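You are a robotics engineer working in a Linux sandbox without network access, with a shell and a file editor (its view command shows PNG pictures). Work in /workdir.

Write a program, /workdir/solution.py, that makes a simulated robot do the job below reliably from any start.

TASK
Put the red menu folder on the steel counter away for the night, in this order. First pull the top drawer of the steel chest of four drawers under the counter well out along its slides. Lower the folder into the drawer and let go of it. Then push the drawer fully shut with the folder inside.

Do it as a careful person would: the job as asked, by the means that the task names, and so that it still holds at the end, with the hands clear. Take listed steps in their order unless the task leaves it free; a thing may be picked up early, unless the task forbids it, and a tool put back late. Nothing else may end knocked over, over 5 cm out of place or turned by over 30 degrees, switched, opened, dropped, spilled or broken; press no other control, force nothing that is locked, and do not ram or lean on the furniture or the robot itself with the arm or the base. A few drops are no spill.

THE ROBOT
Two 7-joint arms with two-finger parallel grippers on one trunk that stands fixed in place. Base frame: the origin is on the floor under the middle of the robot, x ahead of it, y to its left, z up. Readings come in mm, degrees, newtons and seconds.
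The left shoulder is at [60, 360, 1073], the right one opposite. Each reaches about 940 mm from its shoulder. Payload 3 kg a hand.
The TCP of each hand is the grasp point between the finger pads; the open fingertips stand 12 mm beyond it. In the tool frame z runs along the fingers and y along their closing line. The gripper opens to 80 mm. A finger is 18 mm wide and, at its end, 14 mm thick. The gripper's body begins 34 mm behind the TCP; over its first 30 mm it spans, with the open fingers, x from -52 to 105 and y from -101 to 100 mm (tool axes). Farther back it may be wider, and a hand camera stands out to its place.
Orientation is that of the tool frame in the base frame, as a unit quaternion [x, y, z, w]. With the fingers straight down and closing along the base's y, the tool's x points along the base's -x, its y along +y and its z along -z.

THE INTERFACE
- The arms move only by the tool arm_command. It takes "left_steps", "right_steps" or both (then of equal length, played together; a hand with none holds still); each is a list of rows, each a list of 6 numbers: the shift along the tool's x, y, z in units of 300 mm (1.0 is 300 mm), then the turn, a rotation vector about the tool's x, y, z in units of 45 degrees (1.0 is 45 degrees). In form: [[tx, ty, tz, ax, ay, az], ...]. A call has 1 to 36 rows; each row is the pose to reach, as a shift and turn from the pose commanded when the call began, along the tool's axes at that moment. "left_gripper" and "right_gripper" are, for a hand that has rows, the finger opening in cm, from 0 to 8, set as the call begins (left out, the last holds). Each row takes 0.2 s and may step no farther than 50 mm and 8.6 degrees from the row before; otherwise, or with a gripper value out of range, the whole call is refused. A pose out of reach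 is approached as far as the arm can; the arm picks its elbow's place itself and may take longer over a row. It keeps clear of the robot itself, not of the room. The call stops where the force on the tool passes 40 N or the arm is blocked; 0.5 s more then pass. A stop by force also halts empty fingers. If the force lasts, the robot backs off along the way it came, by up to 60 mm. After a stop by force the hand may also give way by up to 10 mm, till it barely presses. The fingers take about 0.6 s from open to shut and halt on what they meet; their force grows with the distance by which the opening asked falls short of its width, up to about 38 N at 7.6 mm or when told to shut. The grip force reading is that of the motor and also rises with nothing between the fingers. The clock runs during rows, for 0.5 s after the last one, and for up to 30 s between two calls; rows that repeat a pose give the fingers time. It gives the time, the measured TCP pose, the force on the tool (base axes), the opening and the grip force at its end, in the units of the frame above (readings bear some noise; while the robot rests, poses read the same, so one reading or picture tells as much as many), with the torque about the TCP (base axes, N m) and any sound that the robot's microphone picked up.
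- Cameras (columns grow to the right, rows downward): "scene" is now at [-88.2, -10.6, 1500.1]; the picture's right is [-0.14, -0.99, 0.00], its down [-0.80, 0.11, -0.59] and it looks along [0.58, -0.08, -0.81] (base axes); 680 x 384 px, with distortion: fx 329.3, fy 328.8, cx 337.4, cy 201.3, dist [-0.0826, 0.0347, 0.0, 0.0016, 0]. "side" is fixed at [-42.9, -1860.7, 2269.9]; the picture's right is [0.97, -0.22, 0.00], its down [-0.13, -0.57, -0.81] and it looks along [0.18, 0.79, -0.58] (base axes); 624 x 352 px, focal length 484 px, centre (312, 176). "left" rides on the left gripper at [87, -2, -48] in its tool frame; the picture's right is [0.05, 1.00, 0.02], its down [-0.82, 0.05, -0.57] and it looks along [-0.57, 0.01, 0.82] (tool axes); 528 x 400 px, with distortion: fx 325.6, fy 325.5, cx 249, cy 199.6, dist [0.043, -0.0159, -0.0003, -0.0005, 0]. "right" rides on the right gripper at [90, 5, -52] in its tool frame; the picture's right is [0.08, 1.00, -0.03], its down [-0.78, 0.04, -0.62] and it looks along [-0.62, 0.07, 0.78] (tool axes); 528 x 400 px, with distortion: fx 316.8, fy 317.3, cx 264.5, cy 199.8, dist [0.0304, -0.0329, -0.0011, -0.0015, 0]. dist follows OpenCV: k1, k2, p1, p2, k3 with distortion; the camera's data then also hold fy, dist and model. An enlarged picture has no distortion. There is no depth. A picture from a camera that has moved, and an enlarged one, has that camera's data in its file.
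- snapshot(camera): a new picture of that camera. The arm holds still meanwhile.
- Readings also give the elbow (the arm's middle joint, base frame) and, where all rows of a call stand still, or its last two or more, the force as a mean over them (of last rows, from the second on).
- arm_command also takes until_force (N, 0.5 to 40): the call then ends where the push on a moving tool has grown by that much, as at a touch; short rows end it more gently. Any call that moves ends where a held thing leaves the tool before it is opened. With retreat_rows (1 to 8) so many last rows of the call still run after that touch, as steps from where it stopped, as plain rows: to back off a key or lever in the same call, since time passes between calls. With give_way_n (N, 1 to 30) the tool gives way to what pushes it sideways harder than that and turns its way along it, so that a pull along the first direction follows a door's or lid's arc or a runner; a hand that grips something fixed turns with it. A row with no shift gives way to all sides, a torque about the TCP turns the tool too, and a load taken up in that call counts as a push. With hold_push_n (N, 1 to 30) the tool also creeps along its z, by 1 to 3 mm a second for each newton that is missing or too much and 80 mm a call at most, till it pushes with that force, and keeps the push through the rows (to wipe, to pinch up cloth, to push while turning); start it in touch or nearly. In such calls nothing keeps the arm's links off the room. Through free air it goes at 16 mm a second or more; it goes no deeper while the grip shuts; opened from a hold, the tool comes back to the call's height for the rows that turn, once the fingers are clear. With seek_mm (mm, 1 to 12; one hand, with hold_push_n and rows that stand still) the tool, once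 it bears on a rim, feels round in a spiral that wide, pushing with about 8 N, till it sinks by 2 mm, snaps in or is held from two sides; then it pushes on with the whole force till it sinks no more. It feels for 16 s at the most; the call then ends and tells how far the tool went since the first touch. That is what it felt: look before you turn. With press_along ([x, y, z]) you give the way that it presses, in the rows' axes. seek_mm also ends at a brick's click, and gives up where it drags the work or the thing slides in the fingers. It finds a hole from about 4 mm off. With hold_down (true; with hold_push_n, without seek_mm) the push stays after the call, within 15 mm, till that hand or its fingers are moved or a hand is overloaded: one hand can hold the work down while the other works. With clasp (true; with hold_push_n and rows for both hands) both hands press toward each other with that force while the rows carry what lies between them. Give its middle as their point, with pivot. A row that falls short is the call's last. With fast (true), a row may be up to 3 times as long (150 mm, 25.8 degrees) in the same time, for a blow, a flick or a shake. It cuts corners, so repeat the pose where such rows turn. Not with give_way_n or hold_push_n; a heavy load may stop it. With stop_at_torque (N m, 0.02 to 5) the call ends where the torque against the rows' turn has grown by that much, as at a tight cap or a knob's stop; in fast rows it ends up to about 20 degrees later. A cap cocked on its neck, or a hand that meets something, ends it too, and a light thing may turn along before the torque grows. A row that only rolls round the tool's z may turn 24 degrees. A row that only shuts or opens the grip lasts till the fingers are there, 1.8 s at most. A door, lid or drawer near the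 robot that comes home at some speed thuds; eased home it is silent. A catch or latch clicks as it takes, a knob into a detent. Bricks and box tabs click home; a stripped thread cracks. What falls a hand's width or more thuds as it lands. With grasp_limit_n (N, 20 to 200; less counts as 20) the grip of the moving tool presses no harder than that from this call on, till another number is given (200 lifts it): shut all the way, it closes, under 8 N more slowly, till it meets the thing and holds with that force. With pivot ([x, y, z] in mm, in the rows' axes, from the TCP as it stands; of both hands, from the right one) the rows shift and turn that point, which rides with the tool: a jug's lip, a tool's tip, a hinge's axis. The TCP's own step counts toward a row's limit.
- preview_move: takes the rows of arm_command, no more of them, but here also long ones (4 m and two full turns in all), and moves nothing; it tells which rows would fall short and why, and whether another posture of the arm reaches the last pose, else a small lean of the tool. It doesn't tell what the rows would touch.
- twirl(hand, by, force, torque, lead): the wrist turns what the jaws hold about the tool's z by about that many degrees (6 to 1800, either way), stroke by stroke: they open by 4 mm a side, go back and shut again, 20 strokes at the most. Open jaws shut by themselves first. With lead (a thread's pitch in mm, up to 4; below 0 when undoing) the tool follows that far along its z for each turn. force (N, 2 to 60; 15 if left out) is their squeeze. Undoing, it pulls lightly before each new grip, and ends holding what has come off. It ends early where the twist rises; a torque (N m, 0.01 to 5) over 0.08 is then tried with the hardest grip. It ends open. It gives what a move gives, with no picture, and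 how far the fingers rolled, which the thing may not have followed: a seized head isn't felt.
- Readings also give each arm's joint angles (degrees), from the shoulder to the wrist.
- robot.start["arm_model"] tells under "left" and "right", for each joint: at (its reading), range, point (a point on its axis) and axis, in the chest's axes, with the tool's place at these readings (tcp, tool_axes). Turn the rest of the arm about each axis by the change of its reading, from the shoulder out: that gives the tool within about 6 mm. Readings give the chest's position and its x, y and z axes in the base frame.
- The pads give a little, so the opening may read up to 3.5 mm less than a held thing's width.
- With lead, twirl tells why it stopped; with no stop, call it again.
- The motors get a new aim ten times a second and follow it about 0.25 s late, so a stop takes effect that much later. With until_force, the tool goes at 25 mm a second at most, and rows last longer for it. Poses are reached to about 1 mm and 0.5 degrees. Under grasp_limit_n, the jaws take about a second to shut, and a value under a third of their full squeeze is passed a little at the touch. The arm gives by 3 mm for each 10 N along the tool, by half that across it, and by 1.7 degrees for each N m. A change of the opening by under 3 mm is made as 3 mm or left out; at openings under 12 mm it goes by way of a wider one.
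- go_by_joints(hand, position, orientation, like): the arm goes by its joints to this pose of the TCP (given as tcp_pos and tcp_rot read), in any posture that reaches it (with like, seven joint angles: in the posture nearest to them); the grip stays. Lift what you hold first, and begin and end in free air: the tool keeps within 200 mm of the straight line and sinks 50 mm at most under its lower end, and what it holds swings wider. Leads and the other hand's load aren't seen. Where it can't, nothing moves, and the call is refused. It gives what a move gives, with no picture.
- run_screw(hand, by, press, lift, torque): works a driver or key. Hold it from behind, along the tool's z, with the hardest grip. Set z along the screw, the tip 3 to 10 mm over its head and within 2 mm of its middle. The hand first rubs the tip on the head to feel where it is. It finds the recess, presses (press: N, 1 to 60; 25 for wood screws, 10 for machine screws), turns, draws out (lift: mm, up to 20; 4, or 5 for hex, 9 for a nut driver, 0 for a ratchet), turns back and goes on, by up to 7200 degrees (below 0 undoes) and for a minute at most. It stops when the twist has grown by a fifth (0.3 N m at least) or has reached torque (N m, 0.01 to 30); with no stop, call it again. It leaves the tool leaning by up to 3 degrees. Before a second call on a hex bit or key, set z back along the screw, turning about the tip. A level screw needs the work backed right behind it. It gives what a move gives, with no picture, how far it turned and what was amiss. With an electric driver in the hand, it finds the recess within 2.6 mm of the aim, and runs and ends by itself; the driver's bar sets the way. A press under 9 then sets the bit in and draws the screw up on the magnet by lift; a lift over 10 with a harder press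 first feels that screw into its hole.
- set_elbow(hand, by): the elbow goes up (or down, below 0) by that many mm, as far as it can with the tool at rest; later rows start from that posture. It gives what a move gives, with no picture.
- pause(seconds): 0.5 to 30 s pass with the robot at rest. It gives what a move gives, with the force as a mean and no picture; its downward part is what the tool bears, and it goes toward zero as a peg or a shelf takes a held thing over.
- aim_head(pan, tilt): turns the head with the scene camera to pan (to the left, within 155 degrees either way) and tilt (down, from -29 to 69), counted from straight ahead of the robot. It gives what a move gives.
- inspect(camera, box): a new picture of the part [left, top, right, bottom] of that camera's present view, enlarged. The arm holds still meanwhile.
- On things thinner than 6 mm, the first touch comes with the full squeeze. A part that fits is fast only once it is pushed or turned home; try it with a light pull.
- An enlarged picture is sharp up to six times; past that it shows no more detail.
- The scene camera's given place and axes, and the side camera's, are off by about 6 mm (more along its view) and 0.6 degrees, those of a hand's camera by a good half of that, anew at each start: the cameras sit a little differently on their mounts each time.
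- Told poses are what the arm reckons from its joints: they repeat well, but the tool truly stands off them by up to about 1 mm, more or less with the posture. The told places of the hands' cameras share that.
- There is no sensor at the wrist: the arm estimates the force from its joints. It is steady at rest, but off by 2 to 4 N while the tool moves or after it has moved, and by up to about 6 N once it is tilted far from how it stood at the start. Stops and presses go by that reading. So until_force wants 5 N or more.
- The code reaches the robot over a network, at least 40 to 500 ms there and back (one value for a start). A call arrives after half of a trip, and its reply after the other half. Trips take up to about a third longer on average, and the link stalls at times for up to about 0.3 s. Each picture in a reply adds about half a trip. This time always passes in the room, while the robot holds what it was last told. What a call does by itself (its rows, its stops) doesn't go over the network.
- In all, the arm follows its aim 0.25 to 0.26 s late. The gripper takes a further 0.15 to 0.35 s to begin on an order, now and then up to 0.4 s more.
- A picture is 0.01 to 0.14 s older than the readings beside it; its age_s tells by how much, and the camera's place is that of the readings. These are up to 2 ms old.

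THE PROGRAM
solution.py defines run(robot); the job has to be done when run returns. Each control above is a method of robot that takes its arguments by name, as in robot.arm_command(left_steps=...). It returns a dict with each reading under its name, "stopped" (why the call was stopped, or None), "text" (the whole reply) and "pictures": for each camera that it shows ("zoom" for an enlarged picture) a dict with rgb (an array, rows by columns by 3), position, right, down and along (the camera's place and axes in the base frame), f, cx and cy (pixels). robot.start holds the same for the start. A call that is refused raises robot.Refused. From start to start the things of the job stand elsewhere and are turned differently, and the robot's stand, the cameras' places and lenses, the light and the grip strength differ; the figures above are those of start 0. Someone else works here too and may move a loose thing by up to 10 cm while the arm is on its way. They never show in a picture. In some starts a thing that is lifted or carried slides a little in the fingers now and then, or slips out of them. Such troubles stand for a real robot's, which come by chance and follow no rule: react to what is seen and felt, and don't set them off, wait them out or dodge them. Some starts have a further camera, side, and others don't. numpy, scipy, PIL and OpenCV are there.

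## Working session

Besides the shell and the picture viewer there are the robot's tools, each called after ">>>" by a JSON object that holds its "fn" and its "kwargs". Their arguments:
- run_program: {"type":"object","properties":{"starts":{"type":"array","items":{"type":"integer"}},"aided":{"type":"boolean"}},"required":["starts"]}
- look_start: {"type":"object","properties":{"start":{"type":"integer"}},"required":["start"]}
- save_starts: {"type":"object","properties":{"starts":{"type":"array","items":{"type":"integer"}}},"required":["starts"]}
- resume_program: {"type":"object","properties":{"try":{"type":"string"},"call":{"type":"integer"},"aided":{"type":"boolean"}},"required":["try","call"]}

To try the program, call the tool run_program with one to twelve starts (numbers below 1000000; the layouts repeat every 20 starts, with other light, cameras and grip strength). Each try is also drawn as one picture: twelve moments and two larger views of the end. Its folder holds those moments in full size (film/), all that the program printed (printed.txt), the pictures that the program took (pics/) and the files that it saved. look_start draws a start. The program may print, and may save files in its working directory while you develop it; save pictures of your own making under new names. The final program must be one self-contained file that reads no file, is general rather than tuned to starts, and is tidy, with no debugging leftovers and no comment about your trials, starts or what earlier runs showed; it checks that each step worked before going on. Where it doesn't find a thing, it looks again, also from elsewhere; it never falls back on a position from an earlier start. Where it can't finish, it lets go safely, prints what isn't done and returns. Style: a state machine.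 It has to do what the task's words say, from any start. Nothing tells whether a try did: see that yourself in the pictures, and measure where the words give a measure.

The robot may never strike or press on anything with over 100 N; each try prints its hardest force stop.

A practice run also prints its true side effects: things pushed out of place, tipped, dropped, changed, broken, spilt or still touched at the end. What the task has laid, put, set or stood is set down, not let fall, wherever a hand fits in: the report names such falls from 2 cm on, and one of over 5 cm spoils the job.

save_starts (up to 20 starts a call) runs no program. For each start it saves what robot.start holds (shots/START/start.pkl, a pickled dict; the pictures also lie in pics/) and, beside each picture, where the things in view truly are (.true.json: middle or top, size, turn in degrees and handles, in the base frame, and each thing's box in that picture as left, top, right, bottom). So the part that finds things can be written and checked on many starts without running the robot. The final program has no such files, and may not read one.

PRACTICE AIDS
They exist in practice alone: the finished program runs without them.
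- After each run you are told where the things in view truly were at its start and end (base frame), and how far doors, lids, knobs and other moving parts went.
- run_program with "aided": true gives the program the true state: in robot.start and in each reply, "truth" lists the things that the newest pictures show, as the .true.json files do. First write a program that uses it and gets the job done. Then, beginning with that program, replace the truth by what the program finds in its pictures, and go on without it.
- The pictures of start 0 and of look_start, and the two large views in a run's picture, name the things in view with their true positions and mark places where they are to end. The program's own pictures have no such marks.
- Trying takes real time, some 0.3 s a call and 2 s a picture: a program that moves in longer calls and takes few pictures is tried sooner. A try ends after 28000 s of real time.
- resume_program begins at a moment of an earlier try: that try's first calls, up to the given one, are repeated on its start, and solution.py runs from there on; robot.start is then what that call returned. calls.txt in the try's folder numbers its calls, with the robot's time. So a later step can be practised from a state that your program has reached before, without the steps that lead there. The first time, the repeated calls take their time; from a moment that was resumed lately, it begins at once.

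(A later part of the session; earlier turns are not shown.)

>>> {"fn": "run_program", "kwargs": {"starts": [0,2,9,3,5,13], "aided": true}}

```text
start 0: the program ran to its end; ended at 212 s after 100 calls; force stops 1, the hardest at 40 N; side effects: none; picture: runs/046_start0/film.png
truly, at the start (base frame, mm): bar tool drawer middle [827.0, 85.0, 704.0], slid to 26.9 (shut 0.0, open 484.0); menu folder middle [761.0, -19.0, 871.0], turned 5.0 degrees; highball glass middle [736.0, -253.0, 933.0], turned -79.0 degrees; polisher's switch middle [667.0, 203.0, 903.0], turned to -0.0 degrees (shut 0.0, open 50.0); tumbler middle [820.0, -296.0, 913.0], turned 130.0 degrees; beer glass middle [762.0, -413.0, 935.0], turned 77.0 degrees; polishing brush middle [792.0, 213.0, 1034.0], turned to 0.0 degrees (shut 0.0, open 360.0); glasswasher power switch middle [698.0, -304.0, 767.0], turned to 50.0 degrees (shut 0.0, open 50.0); glasswasher programme dial middle [711.0, -404.0, 760.0], turned to -0.0 degrees (shut 0.0, open 90.0); orange middle [805.0, -548.0, 895.0], turned 104.0 degrees
truly, at the end (base frame, mm): bar tool drawer middle [854.0, 87.0, 704.0], slid to -0.0 (shut 0.0, open 484.0); menu folder middle [1031.0, 63.0, 668.0], turned 5.0 degrees
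truly, parts that move: bar tool drawer slides from 0 (shut) to 484 (open) mm: 26.9 at the start, -0 to 403.1 on the way, -0 at the end; polisher's switch turns from 0 (shut) to 50 (open) degrees: -0 at the start, -0 to -0 on the way, -0 at the end; polishing brush turns from 0 (shut) to 360 (open) degrees: 0 at the start, 0 to 0 on the way, 0 at the end; glasswasher power switch turns from 0 (shut) to 50 (open) degrees: 50 at the start, 50 to 50 on the way, 50 at the end; glasswasher programme dial turns from 0 (shut) to 90 (open) degrees: -0 at the start, -0 to -0 on the way, -0 at the end; coaster drawer slides from 0 (shut) to 484 (open) mm: 0 at the start, 0 to 0 on the way, 0 at the end; lid of the olive well turns from 0 (shut) to 95 (open) degrees: -0 at the start, -0 to -0 on the way, -0 at the end; lid of the cherry well turns from 0 (shut) to 95 (open) degrees: -0 at the start, -0 to -0 on the way, -0 at the end
Setback in shorten_grip: test

start 2: the program ran to its end; ended at 235 s after 126 calls; force stops 1, the hardest at 40 N; side effects: none; picture: runs/046_start2/film.png
truly, at the start (base frame, mm): bar tool drawer middle [886.0, -46.0, 708.0], slid to 0.0 (shut 0.0, open 484.0); menu folder middle [859.0, -192.0, 874.0], turned -18.0 degrees; polisher's switch middle [707.0, 80.0, 906.0], turned to -0.0 degrees (shut 0.0, open 50.0); polishing brush middle [832.0, 83.0, 1037.0], turned to 0.0 degrees (shut 0.0, open 360.0); beer glass middle [746.0, -599.0, 939.0], turned 152.0 degrees; glasswasher power switch middle [708.0, -428.0, 771.0], turned to 50.0 degrees (shut 0.0, open 50.0); highball glass middle [842.0, -451.0, 936.0], turned -147.0 degrees; glasswasher programme dial middle [715.0, -528.0, 764.0], turned to -0.0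 degrees (shut 0.0, open 90.0)
truly, at the end (base frame, mm): bar tool drawer middle [886.0, -46.0, 708.0], slid to -0.0 (shut 0.0, open 484.0); menu folder middle [1057.0, -90.0, 671.0], turned 1.0 degrees
truly, parts that move: bar tool drawer slides from 0 (shut) to 484 (open) mm: 0 at the start, 0 to 398.5 on the way, -0 at the end; polisher's switch turns from 0 (shut) to 50 (open) degrees: -0 at the start, -0 to -0 on the way, -0 at the end; polishing brush turns from 0 (shut) to 360 (open) degrees: 0 at the start, 0 to 0 on the way, 0 at the end; glasswasher power switch turns from 0 (shut) to 50 (open) degrees: 50 at the start, 50 to 50 on the way, 50 at the end; glasswasher programme dial turns from 0 (shut) to 90 (open) degrees: -0 at the start, -0 to -0 on the way, -0 at the end; coaster drawer slides from 0 (shut) to 484 (open) mm: 0 at the start, 0 to 0 on the way, 0 at the end; cloth drawer slides from 0 (shut) to 484 (open) mm: 0 at the start, 0 to 0 on the way, 0 at the end; lid of the olive well turns from 0 (shut) to 95 (open) degrees: -0 at the start, -0 to -0 on the way, -0 at the end
Setback in lower_folder: test slip

start 9: the program ran to its end; ended at 323 s after 171 calls; force stops 1, the hardest at 40 N; side effects: none; picture: runs/046_start9/film.png
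truly, at the start (base frame, mm): bar tool drawer middle [758.0, -123.0, 702.0], slid to 61.3 (shut 0.0, open 484.0); menu folder middle [701.0, -254.0, 869.0], turned 152.0 degrees; highball glass middle [469.0, -293.0, 931.0], turned -130.0 degrees; beer glass middle [374.0, -427.0, 933.0], turned 65.0 degrees; tumbler middle [547.0, -430.0, 911.0], turned 95.0 degrees; polisher's switch middle [763.0, 51.0, 901.0], turned to -0.0 degrees (shut 0.0, open 50.0); glasswasher power switch middle [408.0, -313.0, 765.0], turned to 50.0 degrees (shut 0.0, open 50.0); polishing brush middle [854.0, -35.0, 1032.0], turned to 0.0 degrees (shut 0.0, open 360.0); glasswasher programme dial middle [344.0, -390.0, 758.0], turned to -0.0 degrees (shut 0.0, open 90.0); orange middle [271.0, -538.0, 893.0], turned 93.0 degrees
truly, at the end (base frame, mm): bar tool drawer middle [545.0, 76.0, 702.0], slid to 353.5 (shut 0.0, open 484.0); menu folder middle [614.0, -56.0, 666.0], turned 137.0 degrees; bar tool drawer top [628.0, -1.0, 655.0], turned -133.0 degrees; beer glass middle [374.0, -427.0, 933.0], turned 65.0 degrees; highball glass middle [469.0, -293.0, 931.0], turned -130.0 degrees; tumbler middle [547.0, -430.0, 911.0], turned 95.0 degrees; orange middle [271.0, -538.0, 893.0], turned 93.0 degrees; orange middle [348.0, -603.0, 893.0], turned 91.0 degrees; orange middle [406.0, -728.0, 893.0], turned -10.0 degrees
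truly, parts that move: bar tool drawer slides from 0 (shut) to 484 (open) mm: 61.3 at the start, 61.3 to 354.1 on the way, 353.5 at the end; polisher's switch turns from 0 (shut) to 50 (open) degrees: -0 at the start, -0 to -0 on the way, -0 at the end; glasswasher power switch turns from 0 (shut) to 50 (open) degrees: 50 at the start, 50 to 50 on the way, 50 at the end; polishing brush turns from 0 (shut) to 360 (open) degrees: 0 at the start, 0 to 0 on the way, 0 at the end; glasswasher programme dial turns from 0 (shut) to 90 (open) degrees: -0 at the start, -0 to -0 on the way, -0 at the end; coaster drawer slides from 0 (shut) to 484 (open) mm: 0 at the start, 0 to 0 on the way, 0 at the end; lid of the olive well turns from 0 (shut) to 95 (open) degrees: -0 at the start, -0 to -0 on the way, -0 at the end; lid of the cherry well turns from 0 (shut) to 95 (open) degrees: -0 at the start, -0 to -0 on the way, -0 at the end
Setback in search_drawer: the folder lies flat neither on the counter nor in the drawer
Setback in search_drawer: the folder lies flat neither on the counter nor in the drawer
Setback in search_drawer: the folder lies flat neither on the counter nor in the drawer
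Setback in search_drawer: the folder lies flat neither on the counter nor in the drawer
Setback in search_drawer: the folder lies flat neither on the counter nor in the drawer
Setback in search_drawer: the folder lies flat neither on the counter nor in the drawer
Setback in search_drawer: the folder lies flat neither on the counter nor in the drawer
Not done: the folder does not lie in the drawer.
Not done: the drawer is not shut with the folder inside.

start 3: the program ran to its end; ended at 205 s after 99 calls; force stops 0; side effects: none; picture: runs/046_start3/film.png
truly, at the start (base frame, mm): bar tool drawer middle [854.0, 28.0, 704.0], slid to 31.9 (shut 0.0, open 484.0); menu folder middle [921.0, -130.0, 870.0], turned 109.0 degrees; polisher's switch middle [695.0, 140.0, 903.0], turned to -0.0 degrees (shut 0.0, open 50.0); highball glass middle [768.0, -338.0, 932.0], turned -65.0 degrees; polishing brush middle [820.0, 155.0, 1034.0], turned to 0.0 degrees (shut 0.0, open 360.0); beer glass middle [843.0, -505.0, 935.0], turned 106.0 degrees; glasswasher power switch middle [743.0, -365.0, 767.0], turned to 50.0 degrees (shut 0.0, open 50.0)
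truly, at the end (base frame, mm): bar tool drawer middle [886.0, 31.0, 704.0], slid to 0.0 (shut 0.0, open 484.0); menu folder middle [1011.0, -41.0, 668.0], turned 89.0 degrees
truly, parts that move: bar tool drawer slides from 0 (shut) to 484 (open) mm: 31.9 at the start, -0 to 401.8 on the way, 0 at the end; polisher's switch turns from 0 (shut) to 50 (open) degrees: -0 at the start, -0 to -0 on the way, -0 at the end; polishing brush turns from 0 (shut) to 360 (open) degrees: 0 at the start, 0 to 0 on the way, 0 at the end; glasswasher power switch turns from 0 (shut) to 50 (open) degrees: 50 at the start, 50 to 50 on the way, 50 at the end; glasswasher programme dial turns from 0 (shut) to 90 (open) degrees: -0 at the start, -0 to -0 on the way, -0 at the end; coaster drawer slides from 0 (shut) to 484 (open) mm: 0 at the start, 0 to 0 on the way, 0 at the end; lid of the olive well turns from 0 (shut) to 95 (open) degrees: -0 at the start, -0 to -0 on the way, -0 at the end; lid of the cherry well turns from 0 (shut) to 95 (open) degrees: -0 at the start, -0 to -0 on the way, -0 at the end
Setback in release_folder: test
Setback in lower_folder: the folder has slipped out
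Setback in recover: the right hand was stopped: stopped in row 1 (right hand): the held thing left the tool; the commanded pose is now the measured one
Not done as asked: the folder slipped into the drawer before it was laid down.

start 5: the program ran to its end; ended at 148 s after 82 calls; force stops 1, the hardest at 40 N; side effects: menu folder was dropped, not set down; menu folder was let fall 14 cm into its place; picture: runs/046_start5/film.png
truly, at the start (base frame, mm): bar tool drawer middle [857.0, -130.0, 700.0], slid to 54.3 (shut 0.0, open 484.0); menu folder middle [821.0, -223.0, 866.0], turned -4.0 degrees; polisher's switch middle [745.0, 9.0, 899.0], turned to -0.0 degrees (shut 0.0, open 50.0); highball glass middle [752.0, -516.0, 928.0], turned -148.0 degrees
truly, at the end (base frame, mm): bar tool drawer middle [911.0, -134.0, 700.0], slid to -0.0 (shut 0.0, open 484.0); menu folder middle [939.0, -226.0, 664.0], turned -35.0 degrees
truly, parts that move: bar tool drawer slides from 0 (shut) to 484 (open) mm: 54.3 at the start, -0 to 400.7 on the way, -0 at the end; polisher's switch turns from 0 (shut) to 50 (open) degrees: -0 at the start, -0 to -0 on the way, -0 at the end; polishing brush turns from 0 (shut) to 360 (open) degrees: 0 at the start, 0 to 0 on the way, 0 at the end; glasswasher power switch turns from 0 (shut) to 50 (open) degrees: 50 at the start, 50 to 50 on the way, 50 at the end; glasswasher programme dial turns from 0 (shut) to 90 (open) degrees: -0 at the start, -0 to -0 on the way, -0 at the end; coaster drawer slides from 0 (shut) to 484 (open) mm: 0 at the start, 0 to 0 on the way, 0 at the end; lid of the olive well turns from 0 (shut) to 95 (open) degrees: -0 at the start, -0 to -0 on the way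, -0 at the end; lid of the cherry well turns from 0 (shut) to 95 (open) degrees: -0 at the start, -0 to -0 on the way, -0 at the end
Setback in lower_folder: test slip
Not done as asked: the folder slipped into the drawer before it was laid down.

start 13: the program ran to its end; ended at 238 s after 109 calls; force stops 0; side effects: none; picture: runs/046_start13/film.png
truly, at the start (base frame, mm): bar tool drawer middle [859.0, 28.0, 707.0], slid to 31.1 (shut 0.0, open 484.0); menu folder middle [875.0, -70.0, 874.0], turned 3.0 degrees; highball glass middle [773.0, -331.0, 936.0], turned -95.0 degrees; polisher's switch middle [707.0, 150.0, 906.0], turned to -0.0 degrees (shut 0.0, open 50.0); polishing brush middle [832.0, 157.0, 1037.0], turned to 0.0 degrees (shut 0.0, open 360.0); beer glass middle [824.0, -456.0, 938.0], turned 156.0 degrees; glasswasher power switch middle [722.0, -357.0, 770.0], turned to 50.0 degrees (shut 0.0, open 50.0); glasswasher programme dial middle [732.0, -457.0, 763.0], turned to -0.0 degrees (shut 0.0, open 90.0); orange middle [845.0, -619.0, 898.0], turned -130.0 degrees
truly, at the end (base frame, mm): bar tool drawer middle [890.0, 29.0, 707.0], slid to -0.0 (shut 0.0, open 484.0); menu folder middle [1082.0, -5.0, 671.0], turned 3.0 degrees
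truly, parts that move: bar tool drawer slides from 0 (shut) to 484 (open) mm: 31.1 at the start, -0 to 408.1 on the way, -0 at the end; polisher's switch turns from 0 (shut) to 50 (open) degrees: -0 at the start, -0 to -0 on the way, -0 at the end; polishing brush turns from 0 (shut) to 360 (open) degrees: 0 at the start, 0 to 0 on the way, 0 at the end; glasswasher power switch turns from 0 (shut) to 50 (open) degrees: 50 at the start, 50 to 50 on the way, 50 at the end; glasswasher programme dial turns from 0 (shut) to 90 (open) degrees: -0 at the start, -0 to -0 on the way, -0 at the end; coaster drawer slides from 0 (shut) to 484 (open) mm: 0 at the start, 0 to 0 on the way, 0 at the end; lid of the olive well turns from 0 (shut) to 95 (open) degrees: -0 at the start, -0 to -0 on the way, -0 at the end; lid of the cherry well turns from 0 (shut) to 95 (open) degrees: -0 at the start, -0 to -0 on the way, -0 at the end
Setback in release_folder: test
```

```bash
cd /workdir/dev && cat build.sh && wc -l p_*.py && cat p_job.py
```

```text
#!/bin/bash
cd /workdir/dev
cat p_vision.py p_arm.py p_job.py > final.py
if [ "$1" = final ]; then cp final.py ../solution.py; else cat final.py p_debug.py > ../solution.py; fi
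python -m py_compile ../solution.py && wc -l ../solution.py
  113 p_arm.py
   82 p_debug.py
  439 p_job.py
  323 p_job_stand.py
  359 p_vision.py
  192 p_vision_old.py
 1508 total


# --------------------------------------------------------------------------- the job

class Job:
    """The state machine. Each state does one step, checks it and gives the next state."""

    def __init__(self, robot):
        self.robot = robot
        self.arm = Arm(robot, "right")
        self.frame = None           # of the counter
        self.opening = None         # of the drawer
        self.folder = None
        self.doubted = None         # a place of the folder that a close look did not bear out
        self.strokes = 0
        self.thickness = FOLDER_THICKNESS
        self.grip_depth = None
        self.route = []             # of the folder's held edge since it was taken
        self.lowered = False
        self.stowed = False
        self.shut = False

    def picture(self, camera):
        return Picture(self.robot.snapshot(camera=camera)["pictures"][camera])

    # Finding the chest.

    def park(self):
        self.arm.swing(self.arm.rest_pose(), AT_REST)

    def clear_view(self):
        for arm in (Arm(self.robot, "left"), self.arm):
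            position, axes = arm.rest_pose()
            arm.move(arm.shifted(max(position[2] - arm.position[2], 0.0) * UP), (position, axes), slack=30.0)
        return self.look_around

    def look_around(self):
        for pan, tilt in ((0, 50), (-25, 50), (25, 50), (0, 40), (0, 62)):
            self.robot.aim_head(pan=pan, tilt=tilt)
            picture = self.picture("scene")
            frame = find_chest(picture)
            if frame:
                self.frame = square_up([picture], frame, 5.0)
                return self.measure_chest
        raise Trouble("the chest of drawers is not in sight")

    def look_down_on_handle(self):
        """Gives the hand camera's picture and the top handle's middle as it shows there."""
        frame = self.frame
        self.arm.move(frame.pose(-80, -120, CLEAR_Z, 55, "right"), opening=80, slack=30.0)
        picture = self.picture("right")
        handle = spot_handle(picture, frame, frame.at(-55, 0, HANDLE_Z), frame.n, 100.0)
        if handle is None:
            raise Trouble("the top handle does not show from above")
        return picture, handle

    def measure_chest(self):
        """Sight the handles from above and from the front with the hand's camera."""
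        frame = self.frame
        self.arm.swing(frame.pose(-150, -120, CLEAR_Z + 70, 55, "right"), FINGERS_FORWARD)
        above, from_above = self.look_down_on_handle()
        n, u, _ = frame.local(from_above)
        self.arm.move(frame.pose(n - 125, u - 45, 60, 35, "right", -15),
                      frame.pose(n - 115, u - 45, -105, 24, "right", -15), slack=40.0)
        front = self.picture("right")
        frame = square_up([above, front], frame, 2.5)
        from_front = spot_handle(front, frame, from_above, UP, 30.0)
        if from_front is None or abs((from_front - from_above) @ frame.u) > 50:
            raise Trouble("the top handle does not show from the front")
        normal, sight = np.cross(frame.u, from_above - above.position), from_front - front.position
        handle = front.position + sight * ((from_above - front.position) @ normal) / (sight @ normal)
        # The next drawer is shut, so its handle tells where the counter's edge is.
        n, u, z = frame.local(handle)
        second = spot_handle(front, frame, frame.at(0, u, z - HANDLE_PITCH), frame.n, 45.0)
        if second is None:
            raise Trouble("the second handle does not show")
        edge = max(frame.local(second)[0], n)
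        self.frame, self.opening = Frame(frame.at(edge, u, z - HANDLE_Z), frame.yaw), edge - n
        return self.open_drawer

    # Moving the drawer.

    def handle_pose(self, opening, back=0.0):
        """The hand on the handle; it is pitched more where it is near the robot."""
        pitch = np.interp(opening, [20.0, HANDOVER_OPENING], [8.0, 32.0])
        axes = self.frame.tool(pitch, "right")
        return self.frame.at(-opening, 0, HANDLE_Z) - (3.0 + back) * axes[:, 2], axes

    def handle_path(self, opening):
        return [self.handle_pose(stage) for stage in np.linspace(self.opening, opening, 6)[1:]]

    def over_handle(self):
        return self.frame.pose(-self.opening - 90, 0, -30, 40, "right")

    def take_handle(self):
        """Grip the bar, feeling a little farther and nearer if it is not between the pads."""
        arm, expected = self.arm, self.opening
        arm.move(self.handle_pose(expected, back=80.0), self.handle_pose(expected, back=35.0), opening=46)
        for offset in (0.0, -12.0, 12.0):
            self.opening = expected + offset
            arm.move(self.handle_pose(self.opening), step=10.0, until_force=15.0)
            if abs(arm.grip(0, give_way_n=3.0) - HANDLE_BAR) < 3:
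                return
            arm.grip(46)
        raise Trouble("the fingers missed the handle")

    def leave_handle(self):
        self.arm.grip(46)
        self.arm.move(self.handle_pose(self.opening, back=50.0), self.over_handle(), step=20.0, slack=30.0)

    def panel_pose(self, opening, z=RIM_Z - 16.0):
        return self.frame.pose(PANEL_N - opening, 0, z, 90, "right")

    def shift_by_panel(self, opening):
        """Take the drawer's front panel from above, move the drawer and let go."""
        self.arm.move(self.panel_pose(self.opening, 40.0), self.panel_pose(self.opening, RIM_Z + 25.0), opening=64)
        self.arm.move(self.panel_pose(self.opening), step=8.0, until_force=12.0)
        if abs(self.arm.grip(0) - PANEL_THICKNESS) > 5:
            raise Trouble("the fingers missed the drawer's front panel")
        self.arm.follow(self.panel_pose(opening), step=15.0, slack=60.0)
        self.opening = PANEL_N - self.frame.local(self.arm.position)[0]
        self.arm.grip(64)
        self.arm.move(self.panel_pose(self.opening, 0.0), self.panel_pose(HANDOVER_OPENING + 30, CLEAR_Z), slack=30.0)

    def widest_opening(self):
        """As far out as the drawer can come and stay clear of the robot."""
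        nearest = min(self.frame.at(n, side * u, 0)[0] for side in (-1, 1)
                      for n, u in ((-6.0, 86.0), (PANEL_N - PANEL_THICKNESS / 2, PANEL_HALF_WIDTH)))
        return min(FULL_OPENING, (nearest - PLATFORM_X - 18.0) / self.frame.n[0])

    def seen_opening(self, picture):
        """The drawer's opening as that picture from the head shows it."""
        for expected, span in ((self.opening, 60.0), (230.0, 260.0)):
            handle = spot_handle(picture, self.frame, self.frame.at(-expected, 0, HANDLE_Z), self.frame.n, span)
            if handle is not None:
                return -self.frame.local(handle)[0]
        raise Trouble("the top handle does not show from the head")

    def open_drawer(self):
        if self.opening < HANDOVER_OPENING - 25:
            self.take_handle()
            # The hand has given way to the bar, which tells its height exactly.
            rise = self.arm.position[2] - self.handle_pose(self.opening)[0][2]
            self.frame = Frame(self.frame.origin + rise * UP, self.frame.yaw)
            self.arm.move(self.handle_pose(self.opening + 15), step=3.0)
            self.opening += 15
            self.arm.move(*self.handle_path(HANDOVER_OPENING), step=15.0, turn=3.0)
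            self.opening = HANDOVER_OPENING
            self.leave_handle()
        widest = self.widest_opening()
        self.shift_by_panel(widest)
        self.park()
        if self.opening < widest - 20:
            raise Trouble("the drawer is not well out")
        return self.take_stock

    # Fetching the folder.

    def find_folder(self):
        """Find the folder on the counter from right above."""
        n, u = (self.folder.n, self.folder.u) if self.folder else (150.0, -130.0)
        if self.arm.axes[:, 0] @ self.frame.n < 0.3:
            self.arm.swing(self.frame.pose(-100, -200, 300, 75, "far"), DOWN_CAMERA_FAR)
        for shift_n, shift_u in ((0, 0), (-90, 0), (60, -90), (60, 40)):
            view_n, view_u = np.clip(n + shift_n - 125, -120, 100), np.clip(u + shift_u, -300, -100)
            self.arm.move(self.frame.pose(view_n, view_u, 270, 50, "far"), opening=80, slack=40.0)
            self.folder = folder_on_counter(self.picture("right"), self.frame)
            if self.folder:
                n, u = self.folder.front()
                in_place = -n > OVERHANG - 8 and abs(self.folder.yaw) < 22 and -210 < u < -60
                return self.take_folder if in_place else self.slide_folder
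        return self.search_drawer

    def search_drawer(self):
        """Look into the drawer from above for a folder that is not on the counter."""
        for n, pitch in ((-130, 55), (-130, 75)):
            self.arm.move(self.frame.pose(n, -80, 270, pitch, "far"), slack=60.0)
            if lies_in_drawer(self.picture("right"), self.frame, self.opening):
                self.stowed = True
                self.park()
                return self.close_drawer
        raise Trouble("the folder lies flat neither on the counter nor in the drawer")

    def folder_moved(self, tolerance, share):
        """A last, close look before touching the folder. Two looks from above that agree outweigh it."""
        if self.doubted and np.linalg.norm(self.doubted.front() - self.folder.front()) < 5:
            return False
        if still_there(self.picture("right"), self.frame, self.folder, tolerance, share):
            return False
        self.doubted = self.folder
        return True

    def plan_stroke(self):
        """Poses of the hand that slide the folder with both fingertips."""
        folder = self.folder
        room = folder.breadth / 2 - 62.0
        for inset in (100.0, 85.0, 70.0, 55.0, 40.0, 28.0):
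            inset = max(inset, 25.0 - folder.front()[0])
            places = plan_slide(folder, folder.front(inset)[0] - 22.0)
            across = np.clip(-150.0 - np.mean([place.front(inset)[1] for place in places]), -room, room)
            for tilt in range(15, 37, 3):
                height = FOLDER_THICKNESS + 13.0 * cos(tilt) + 9.0 * sin(tilt)
                poses = [self.frame.pose(*place.front(inset, across), height, 90 - tilt, "far",
                                         place.yaw - folder.yaw / 2) for place in places]
                if all(within_reach(*pose) for pose in poses):
                    return poses
        raise Trouble("the folder lies out of reach")

    def slide_folder(self):
        """Draw the folder part way over the counter's edge, as it is too wide to grip where it lies."""
        self.strokes += 1
        if self.strokes > 8:
            raise Trouble("the folder does not slide into place")
        (start, axes), *stroke = self.plan_stroke()
        self.arm.move((start + 75.0 * UP, axes))
        if self.folder_moved(tolerance=8.0, share=0.5):
            self.arm.move(self.arm.shifted(100.0 * UP), slack=60.0)
            return self.find_folder
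        self.arm.move((start + 10.0 * UP, axes))
        if self.arm.touch((start - 10.0 * UP, axes)) and stroke:
            lower = self.arm.position - start
            press = dict(hold_push_n=10.0, press_along=(-UP @ self.arm.axes).tolist())
            if self.arm.follow(*[self.arm.ahead(0.0)] * 3, **press):
                self.arm.follow(*[(position + lower[2] * UP, axes) for position, axes in stroke],
                                step=6.0, slack=25.0, **press)
            n, u, _ = self.frame.local(self.arm.position) - self.frame.local(start)
            self.folder = replace(self.folder, n=self.folder.n + n, u=self.folder.u + u)
        self.arm.move(self.arm.shifted(100.0 * UP), slack=60.0)
        return self.find_folder

    def take_folder(self):
        """Take the overhanging edge by its faces."""
        folder, frame, arm = self.folder, self.frame, self.arm
        n, u = folder.front(-50.0)

        def level_pose(inset):
            return frame.pose(*folder.front(inset), FOLDER_THICKNESS / 2, 0, "right", folder.yaw)

        arm.move(frame.pose(-100, u, 270, 70, "far"), slack=40.0)
        arm.swing(frame.pose(n, u, 180, 35, "right", folder.yaw), FINGERS_FORWARD)
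        if self.folder_moved(tolerance=18.0, share=0.75):
            return self.find_folder
        arm.move(frame.pose(n, u, 60, 3, "right", folder.yaw), level_pose(-30.0), opening=60)
        arm.move(level_pose(0.0), step=8.0, until_force=10.0)
        # From any nearer, the camera does not see the edge.
        depth = self.seen_grip_depth()
        if depth is None:
            raise Trouble("the folder's edge does not show between the fingers")
        edge, _ = arm.ahead(-depth)
        arm.follow(arm.ahead(DEEP_GRIP - depth), step=8.0, until_force=10.0)
        if abs(arm.grip(0) - FOLDER_THICKNESS) > 4:
            raise Trouble("the fingers missed the folder")
        self.thickness, self.grip_depth = arm.width, (arm.position - edge) @ arm.axes[:, 2]
        if self.grip_depth < DEEP_GRIP / 2:
            raise Trouble("the fingers have too little of the folder")
        self.route = [(edge, arm.axes)]
        return self.lower_folder

    # Laying it in the drawer.

    def seen_grip_depth(self):
        depth = grip_depth(self.picture("right"), self.arm.position, self.arm.axes, self.thickness)
        return depth if depth is not None and -25 < depth < PALM else None

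    def held_pose(self, n, u, z, pitch, yaw=0.0):
        """The pose in which the lower far edge of the held folder has its middle at (n, u, z)."""
        edge, axes = self.frame.pose(n, u, z, pitch, "right", yaw)
        return edge - (self.folder.depth - self.grip_depth) * axes[:, 2] - self.thickness / 2 * axes[:, 1], axes

    def stowing_place(self):
        """(n, u) of the folder's far edge in the drawer; it leaves the hand room behind the front panel."""
        near_n = np.clip(INSIDE_N[0] - self.opening + 185.0, -160.0, -138.0)
        return near_n + self.folder.depth, TOOLS_U - self.folder.breadth / 2

    def holds_folder(self):
        return bool(self.route) and abs(self.arm.width - self.thickness) < 3

    def carry(self, *goals):
        self.route += along_fingers(goals, -self.grip_depth)
        arrived = self.arm.follow(*goals, step=30.0)
        self.check_load(arrived)

    def set_down(self, *goals):
        self.route += along_fingers(goals, -self.grip_depth)
        for goal in goals:
            self.arm.follow(goal, step=5.0, until_force=10.0)
        self.check_load(np.linalg.norm(self.arm.position - goals[-1][0]) < 16)

    def check_load(self, arrived):
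        if not self.holds_folder():
            raise Trouble("the folder has slipped out")
        if not arrived:
            raise Trouble("something is in the folder's way")

    def lower_folder(self):
        """Bring the folder off the counter, keeping it low, until its far edge is on the drawer's floor."""
        folder = self.folder
        far_n, far_u = folder.point(folder.depth / 2)
        edge_u = far_u - (far_n - 35.0) * np.tan(np.radians(folder.yaw))
        _, u = self.stowing_place()
        self.carry(self.arm.shifted(12.0 * UP),
                   self.held_pose((far_n + 35) / 2, (far_u + edge_u) / 2, 12, 14, folder.yaw),
                   self.held_pose(35, edge_u, 12, 30, folder.yaw),
                   self.held_pose(LANDING_N, u, 10, 40),
                   self.held_pose(LANDING_N, u, FLOOR_Z + 15, LANDING_PITCH))
        self.set_down(self.held_pose(LANDING_N, u, FLOOR_Z, LANDING_PITCH))
        return self.shorten_grip

    def shorten_grip(self):
        """Slide the loosened fingers back to the folder's very edge, so that it can leave them later."""
        arm = self.arm
        arm.grip(self.thickness + 7.0)
        for aim in (DEEP_GRIP - 10.0, EDGE_GRIP, EDGE_GRIP):
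            arm.move(arm.ahead(aim - self.grip_depth), step=4.0)
            seen = self.seen_grip_depth()
            self.grip_depth = aim if seen is None else seen
            if abs(self.grip_depth - EDGE_GRIP) < 3:
                break
        arm.grip(0)
        if not self.holds_folder():
            raise Trouble("the fingers did not get the folder's edge")
        return self.lay_folder

    def lay_folder(self):
        """Move the far edge in under the counter while the near edge comes down."""
        n, u = self.stowing_place()
        pitch = np.interp(self.folder.depth, [200.0, 280.0], [33.0, 27.0])
        # The far edge stays off the floor on its way in, or it would take the drawer along.
        self.carry(self.held_pose(LANDING_N, u, FLOOR_Z + 15, LANDING_PITCH),
                   self.held_pose(n - 30, u, FLOOR_Z + 18, pitch + 4))
        self.set_down(self.held_pose(n, u, FLOOR_Z + 10, pitch), self.held_pose(n, u, FLOOR_Z, pitch))
        return self.release_folder

    def release_folder(self):
        """Let the near edge down on the lower finger and draw that away."""
        frame, arm, depth = self.frame, self.arm, self.folder.depth
        stow_n, stow_u = self.stowing_place()
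        self.route, self.lowered = [], True
        arm.grip(80)
        arc = []
        for height, pitch, back in ((70, 34, 0), (46, 37, 0), (33, 41, 0), (26, 47, 1), (24, 51, 6)):
            n = stow_n - np.sqrt(depth ** 2 - height ** 2) - back
            edge, axes = frame.pose(n, stow_u, FLOOR_Z + height, pitch, "right")
            arc.append((edge - 40.0 * axes[:, 1], axes))
        arm.move(*arc, (arc[-1][0] - 25.0 * frame.n, arc[-1][1]), step=5.0, turn=2.5)
        arm.move((arm.position + 250.0 * UP, frame.tool(70, "right")))
        self.park()
        return self.take_stock

    def take_stock(self):
        """See from the head how the drawer stands and where the folder is."""
        picture = self.picture("scene")
        seen = self.seen_opening(picture)
        if abs(seen - self.opening) > 15:
            self.opening = seen
        self.stowed = self.stowed or lies_in_drawer(picture, self.frame, seen)
        if self.stowed:
            return self.close_drawer
        self.folder = folder_on_counter(picture, self.frame)
        return self.open_drawer if self.opening < self.widest_opening() - 20 else self.find_folder

    def close_drawer(self):
        arm = self.arm
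        if self.opening > HANDOVER_OPENING + 25:
            arm.swing(self.panel_pose(self.opening - 60, CLEAR_Z), DOWN_CAMERA_RIGHT)
            self.shift_by_panel(HANDOVER_OPENING)
        arm.swing(self.frame.pose(-self.opening - 60, 0, CLEAR_Z, 40, "right"), FINGERS_FORWARD)
        self.take_handle()
        arm.move(*self.handle_path(20.0), step=15.0, turn=3.0)
        arm.touch(self.handle_pose(-25.0), step=2.0, force=25.0)
        arm.command([arm.ahead(0.0)] * 6, hold_push_n=28.0, press_along=(self.frame.n @ arm.axes).tolist())
        self.opening = 0.0
        self.leave_handle()
        return self.check_drawer

    def check_drawer(self):
        _, handle = self.look_down_on_handle()
        if self.frame.local(handle)[0] < -SHUT_TOLERANCE:
            raise Trouble("the drawer has not stayed shut")
        self.shut = True
        self.arm.move(self.frame.pose(-150, -120, CLEAR_Z + 70, 55, "right"), slack=30.0)
        self.park()
        return None

    # After a setback.

    def put_back(self):
        """Return the held folder to the counter by the way it came."""
        first, *later = along_fingers(self.route, self.grip_depth)
        way = [first, *between(first, later, 10.0, 2.0)]
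        here = np.argmin([np.linalg.norm(position - self.arm.position) for position, _ in way])
        self.arm.move(*way[here::-1])

    def withdraw(self):
        """Let go safely, draw the hand clear and park it."""
        arm, frame = self.arm, self.frame
        if self.holds_folder():
            self.put_back()
        self.route = []
        if frame is None:
            return
        if frame.local(arm.position)[2] < CLEAR_Z and arm.width > 5:
            arm.grip(min(arm.width + 30.0, 80.0))
            arm.follow(arm.ahead(-55.0), step=10.0, slack=60.0)
        n, u, z = frame.local(arm.position)
        if z < 300:
            z = max(z, 200.0)
            arm.move((frame.at(n, u, z), arm.axes), (frame.at(np.clip(n, -200, -100), u, z), arm.axes), slack=100.0)
        self.park()

    def recover(self):
        self.withdraw()
        return self.look_around if self.opening is None else self.take_stock

    def give_up(self):
        self.withdraw()
        return None


def run(robot):
    job = Job(robot)
    state, setbacks = job.clear_view, 0
    for steps_left in range(MAX_STEPS, 0, -1):
        try:
            state = state()
        except (Trouble, robot.Refused) as trouble:
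            print(f"Setback in {state.__name__}: {trouble}")
            setbacks += 1
            state = job.recover
        if state is None or setbacks > MAX_SETBACKS + 2:
            break
        if setbacks > MAX_SETBACKS or steps_left <= 3:
            state = job.give_up
    if not job.stowed:
        print("Not done: the folder does not lie in the drawer.")
    elif not job.lowered:
        print("Not done as asked: the folder slipped into the drawer before it was laid down.")
    if not job.shut:
        print("Not done: the drawer is not shut with the folder inside.")
```

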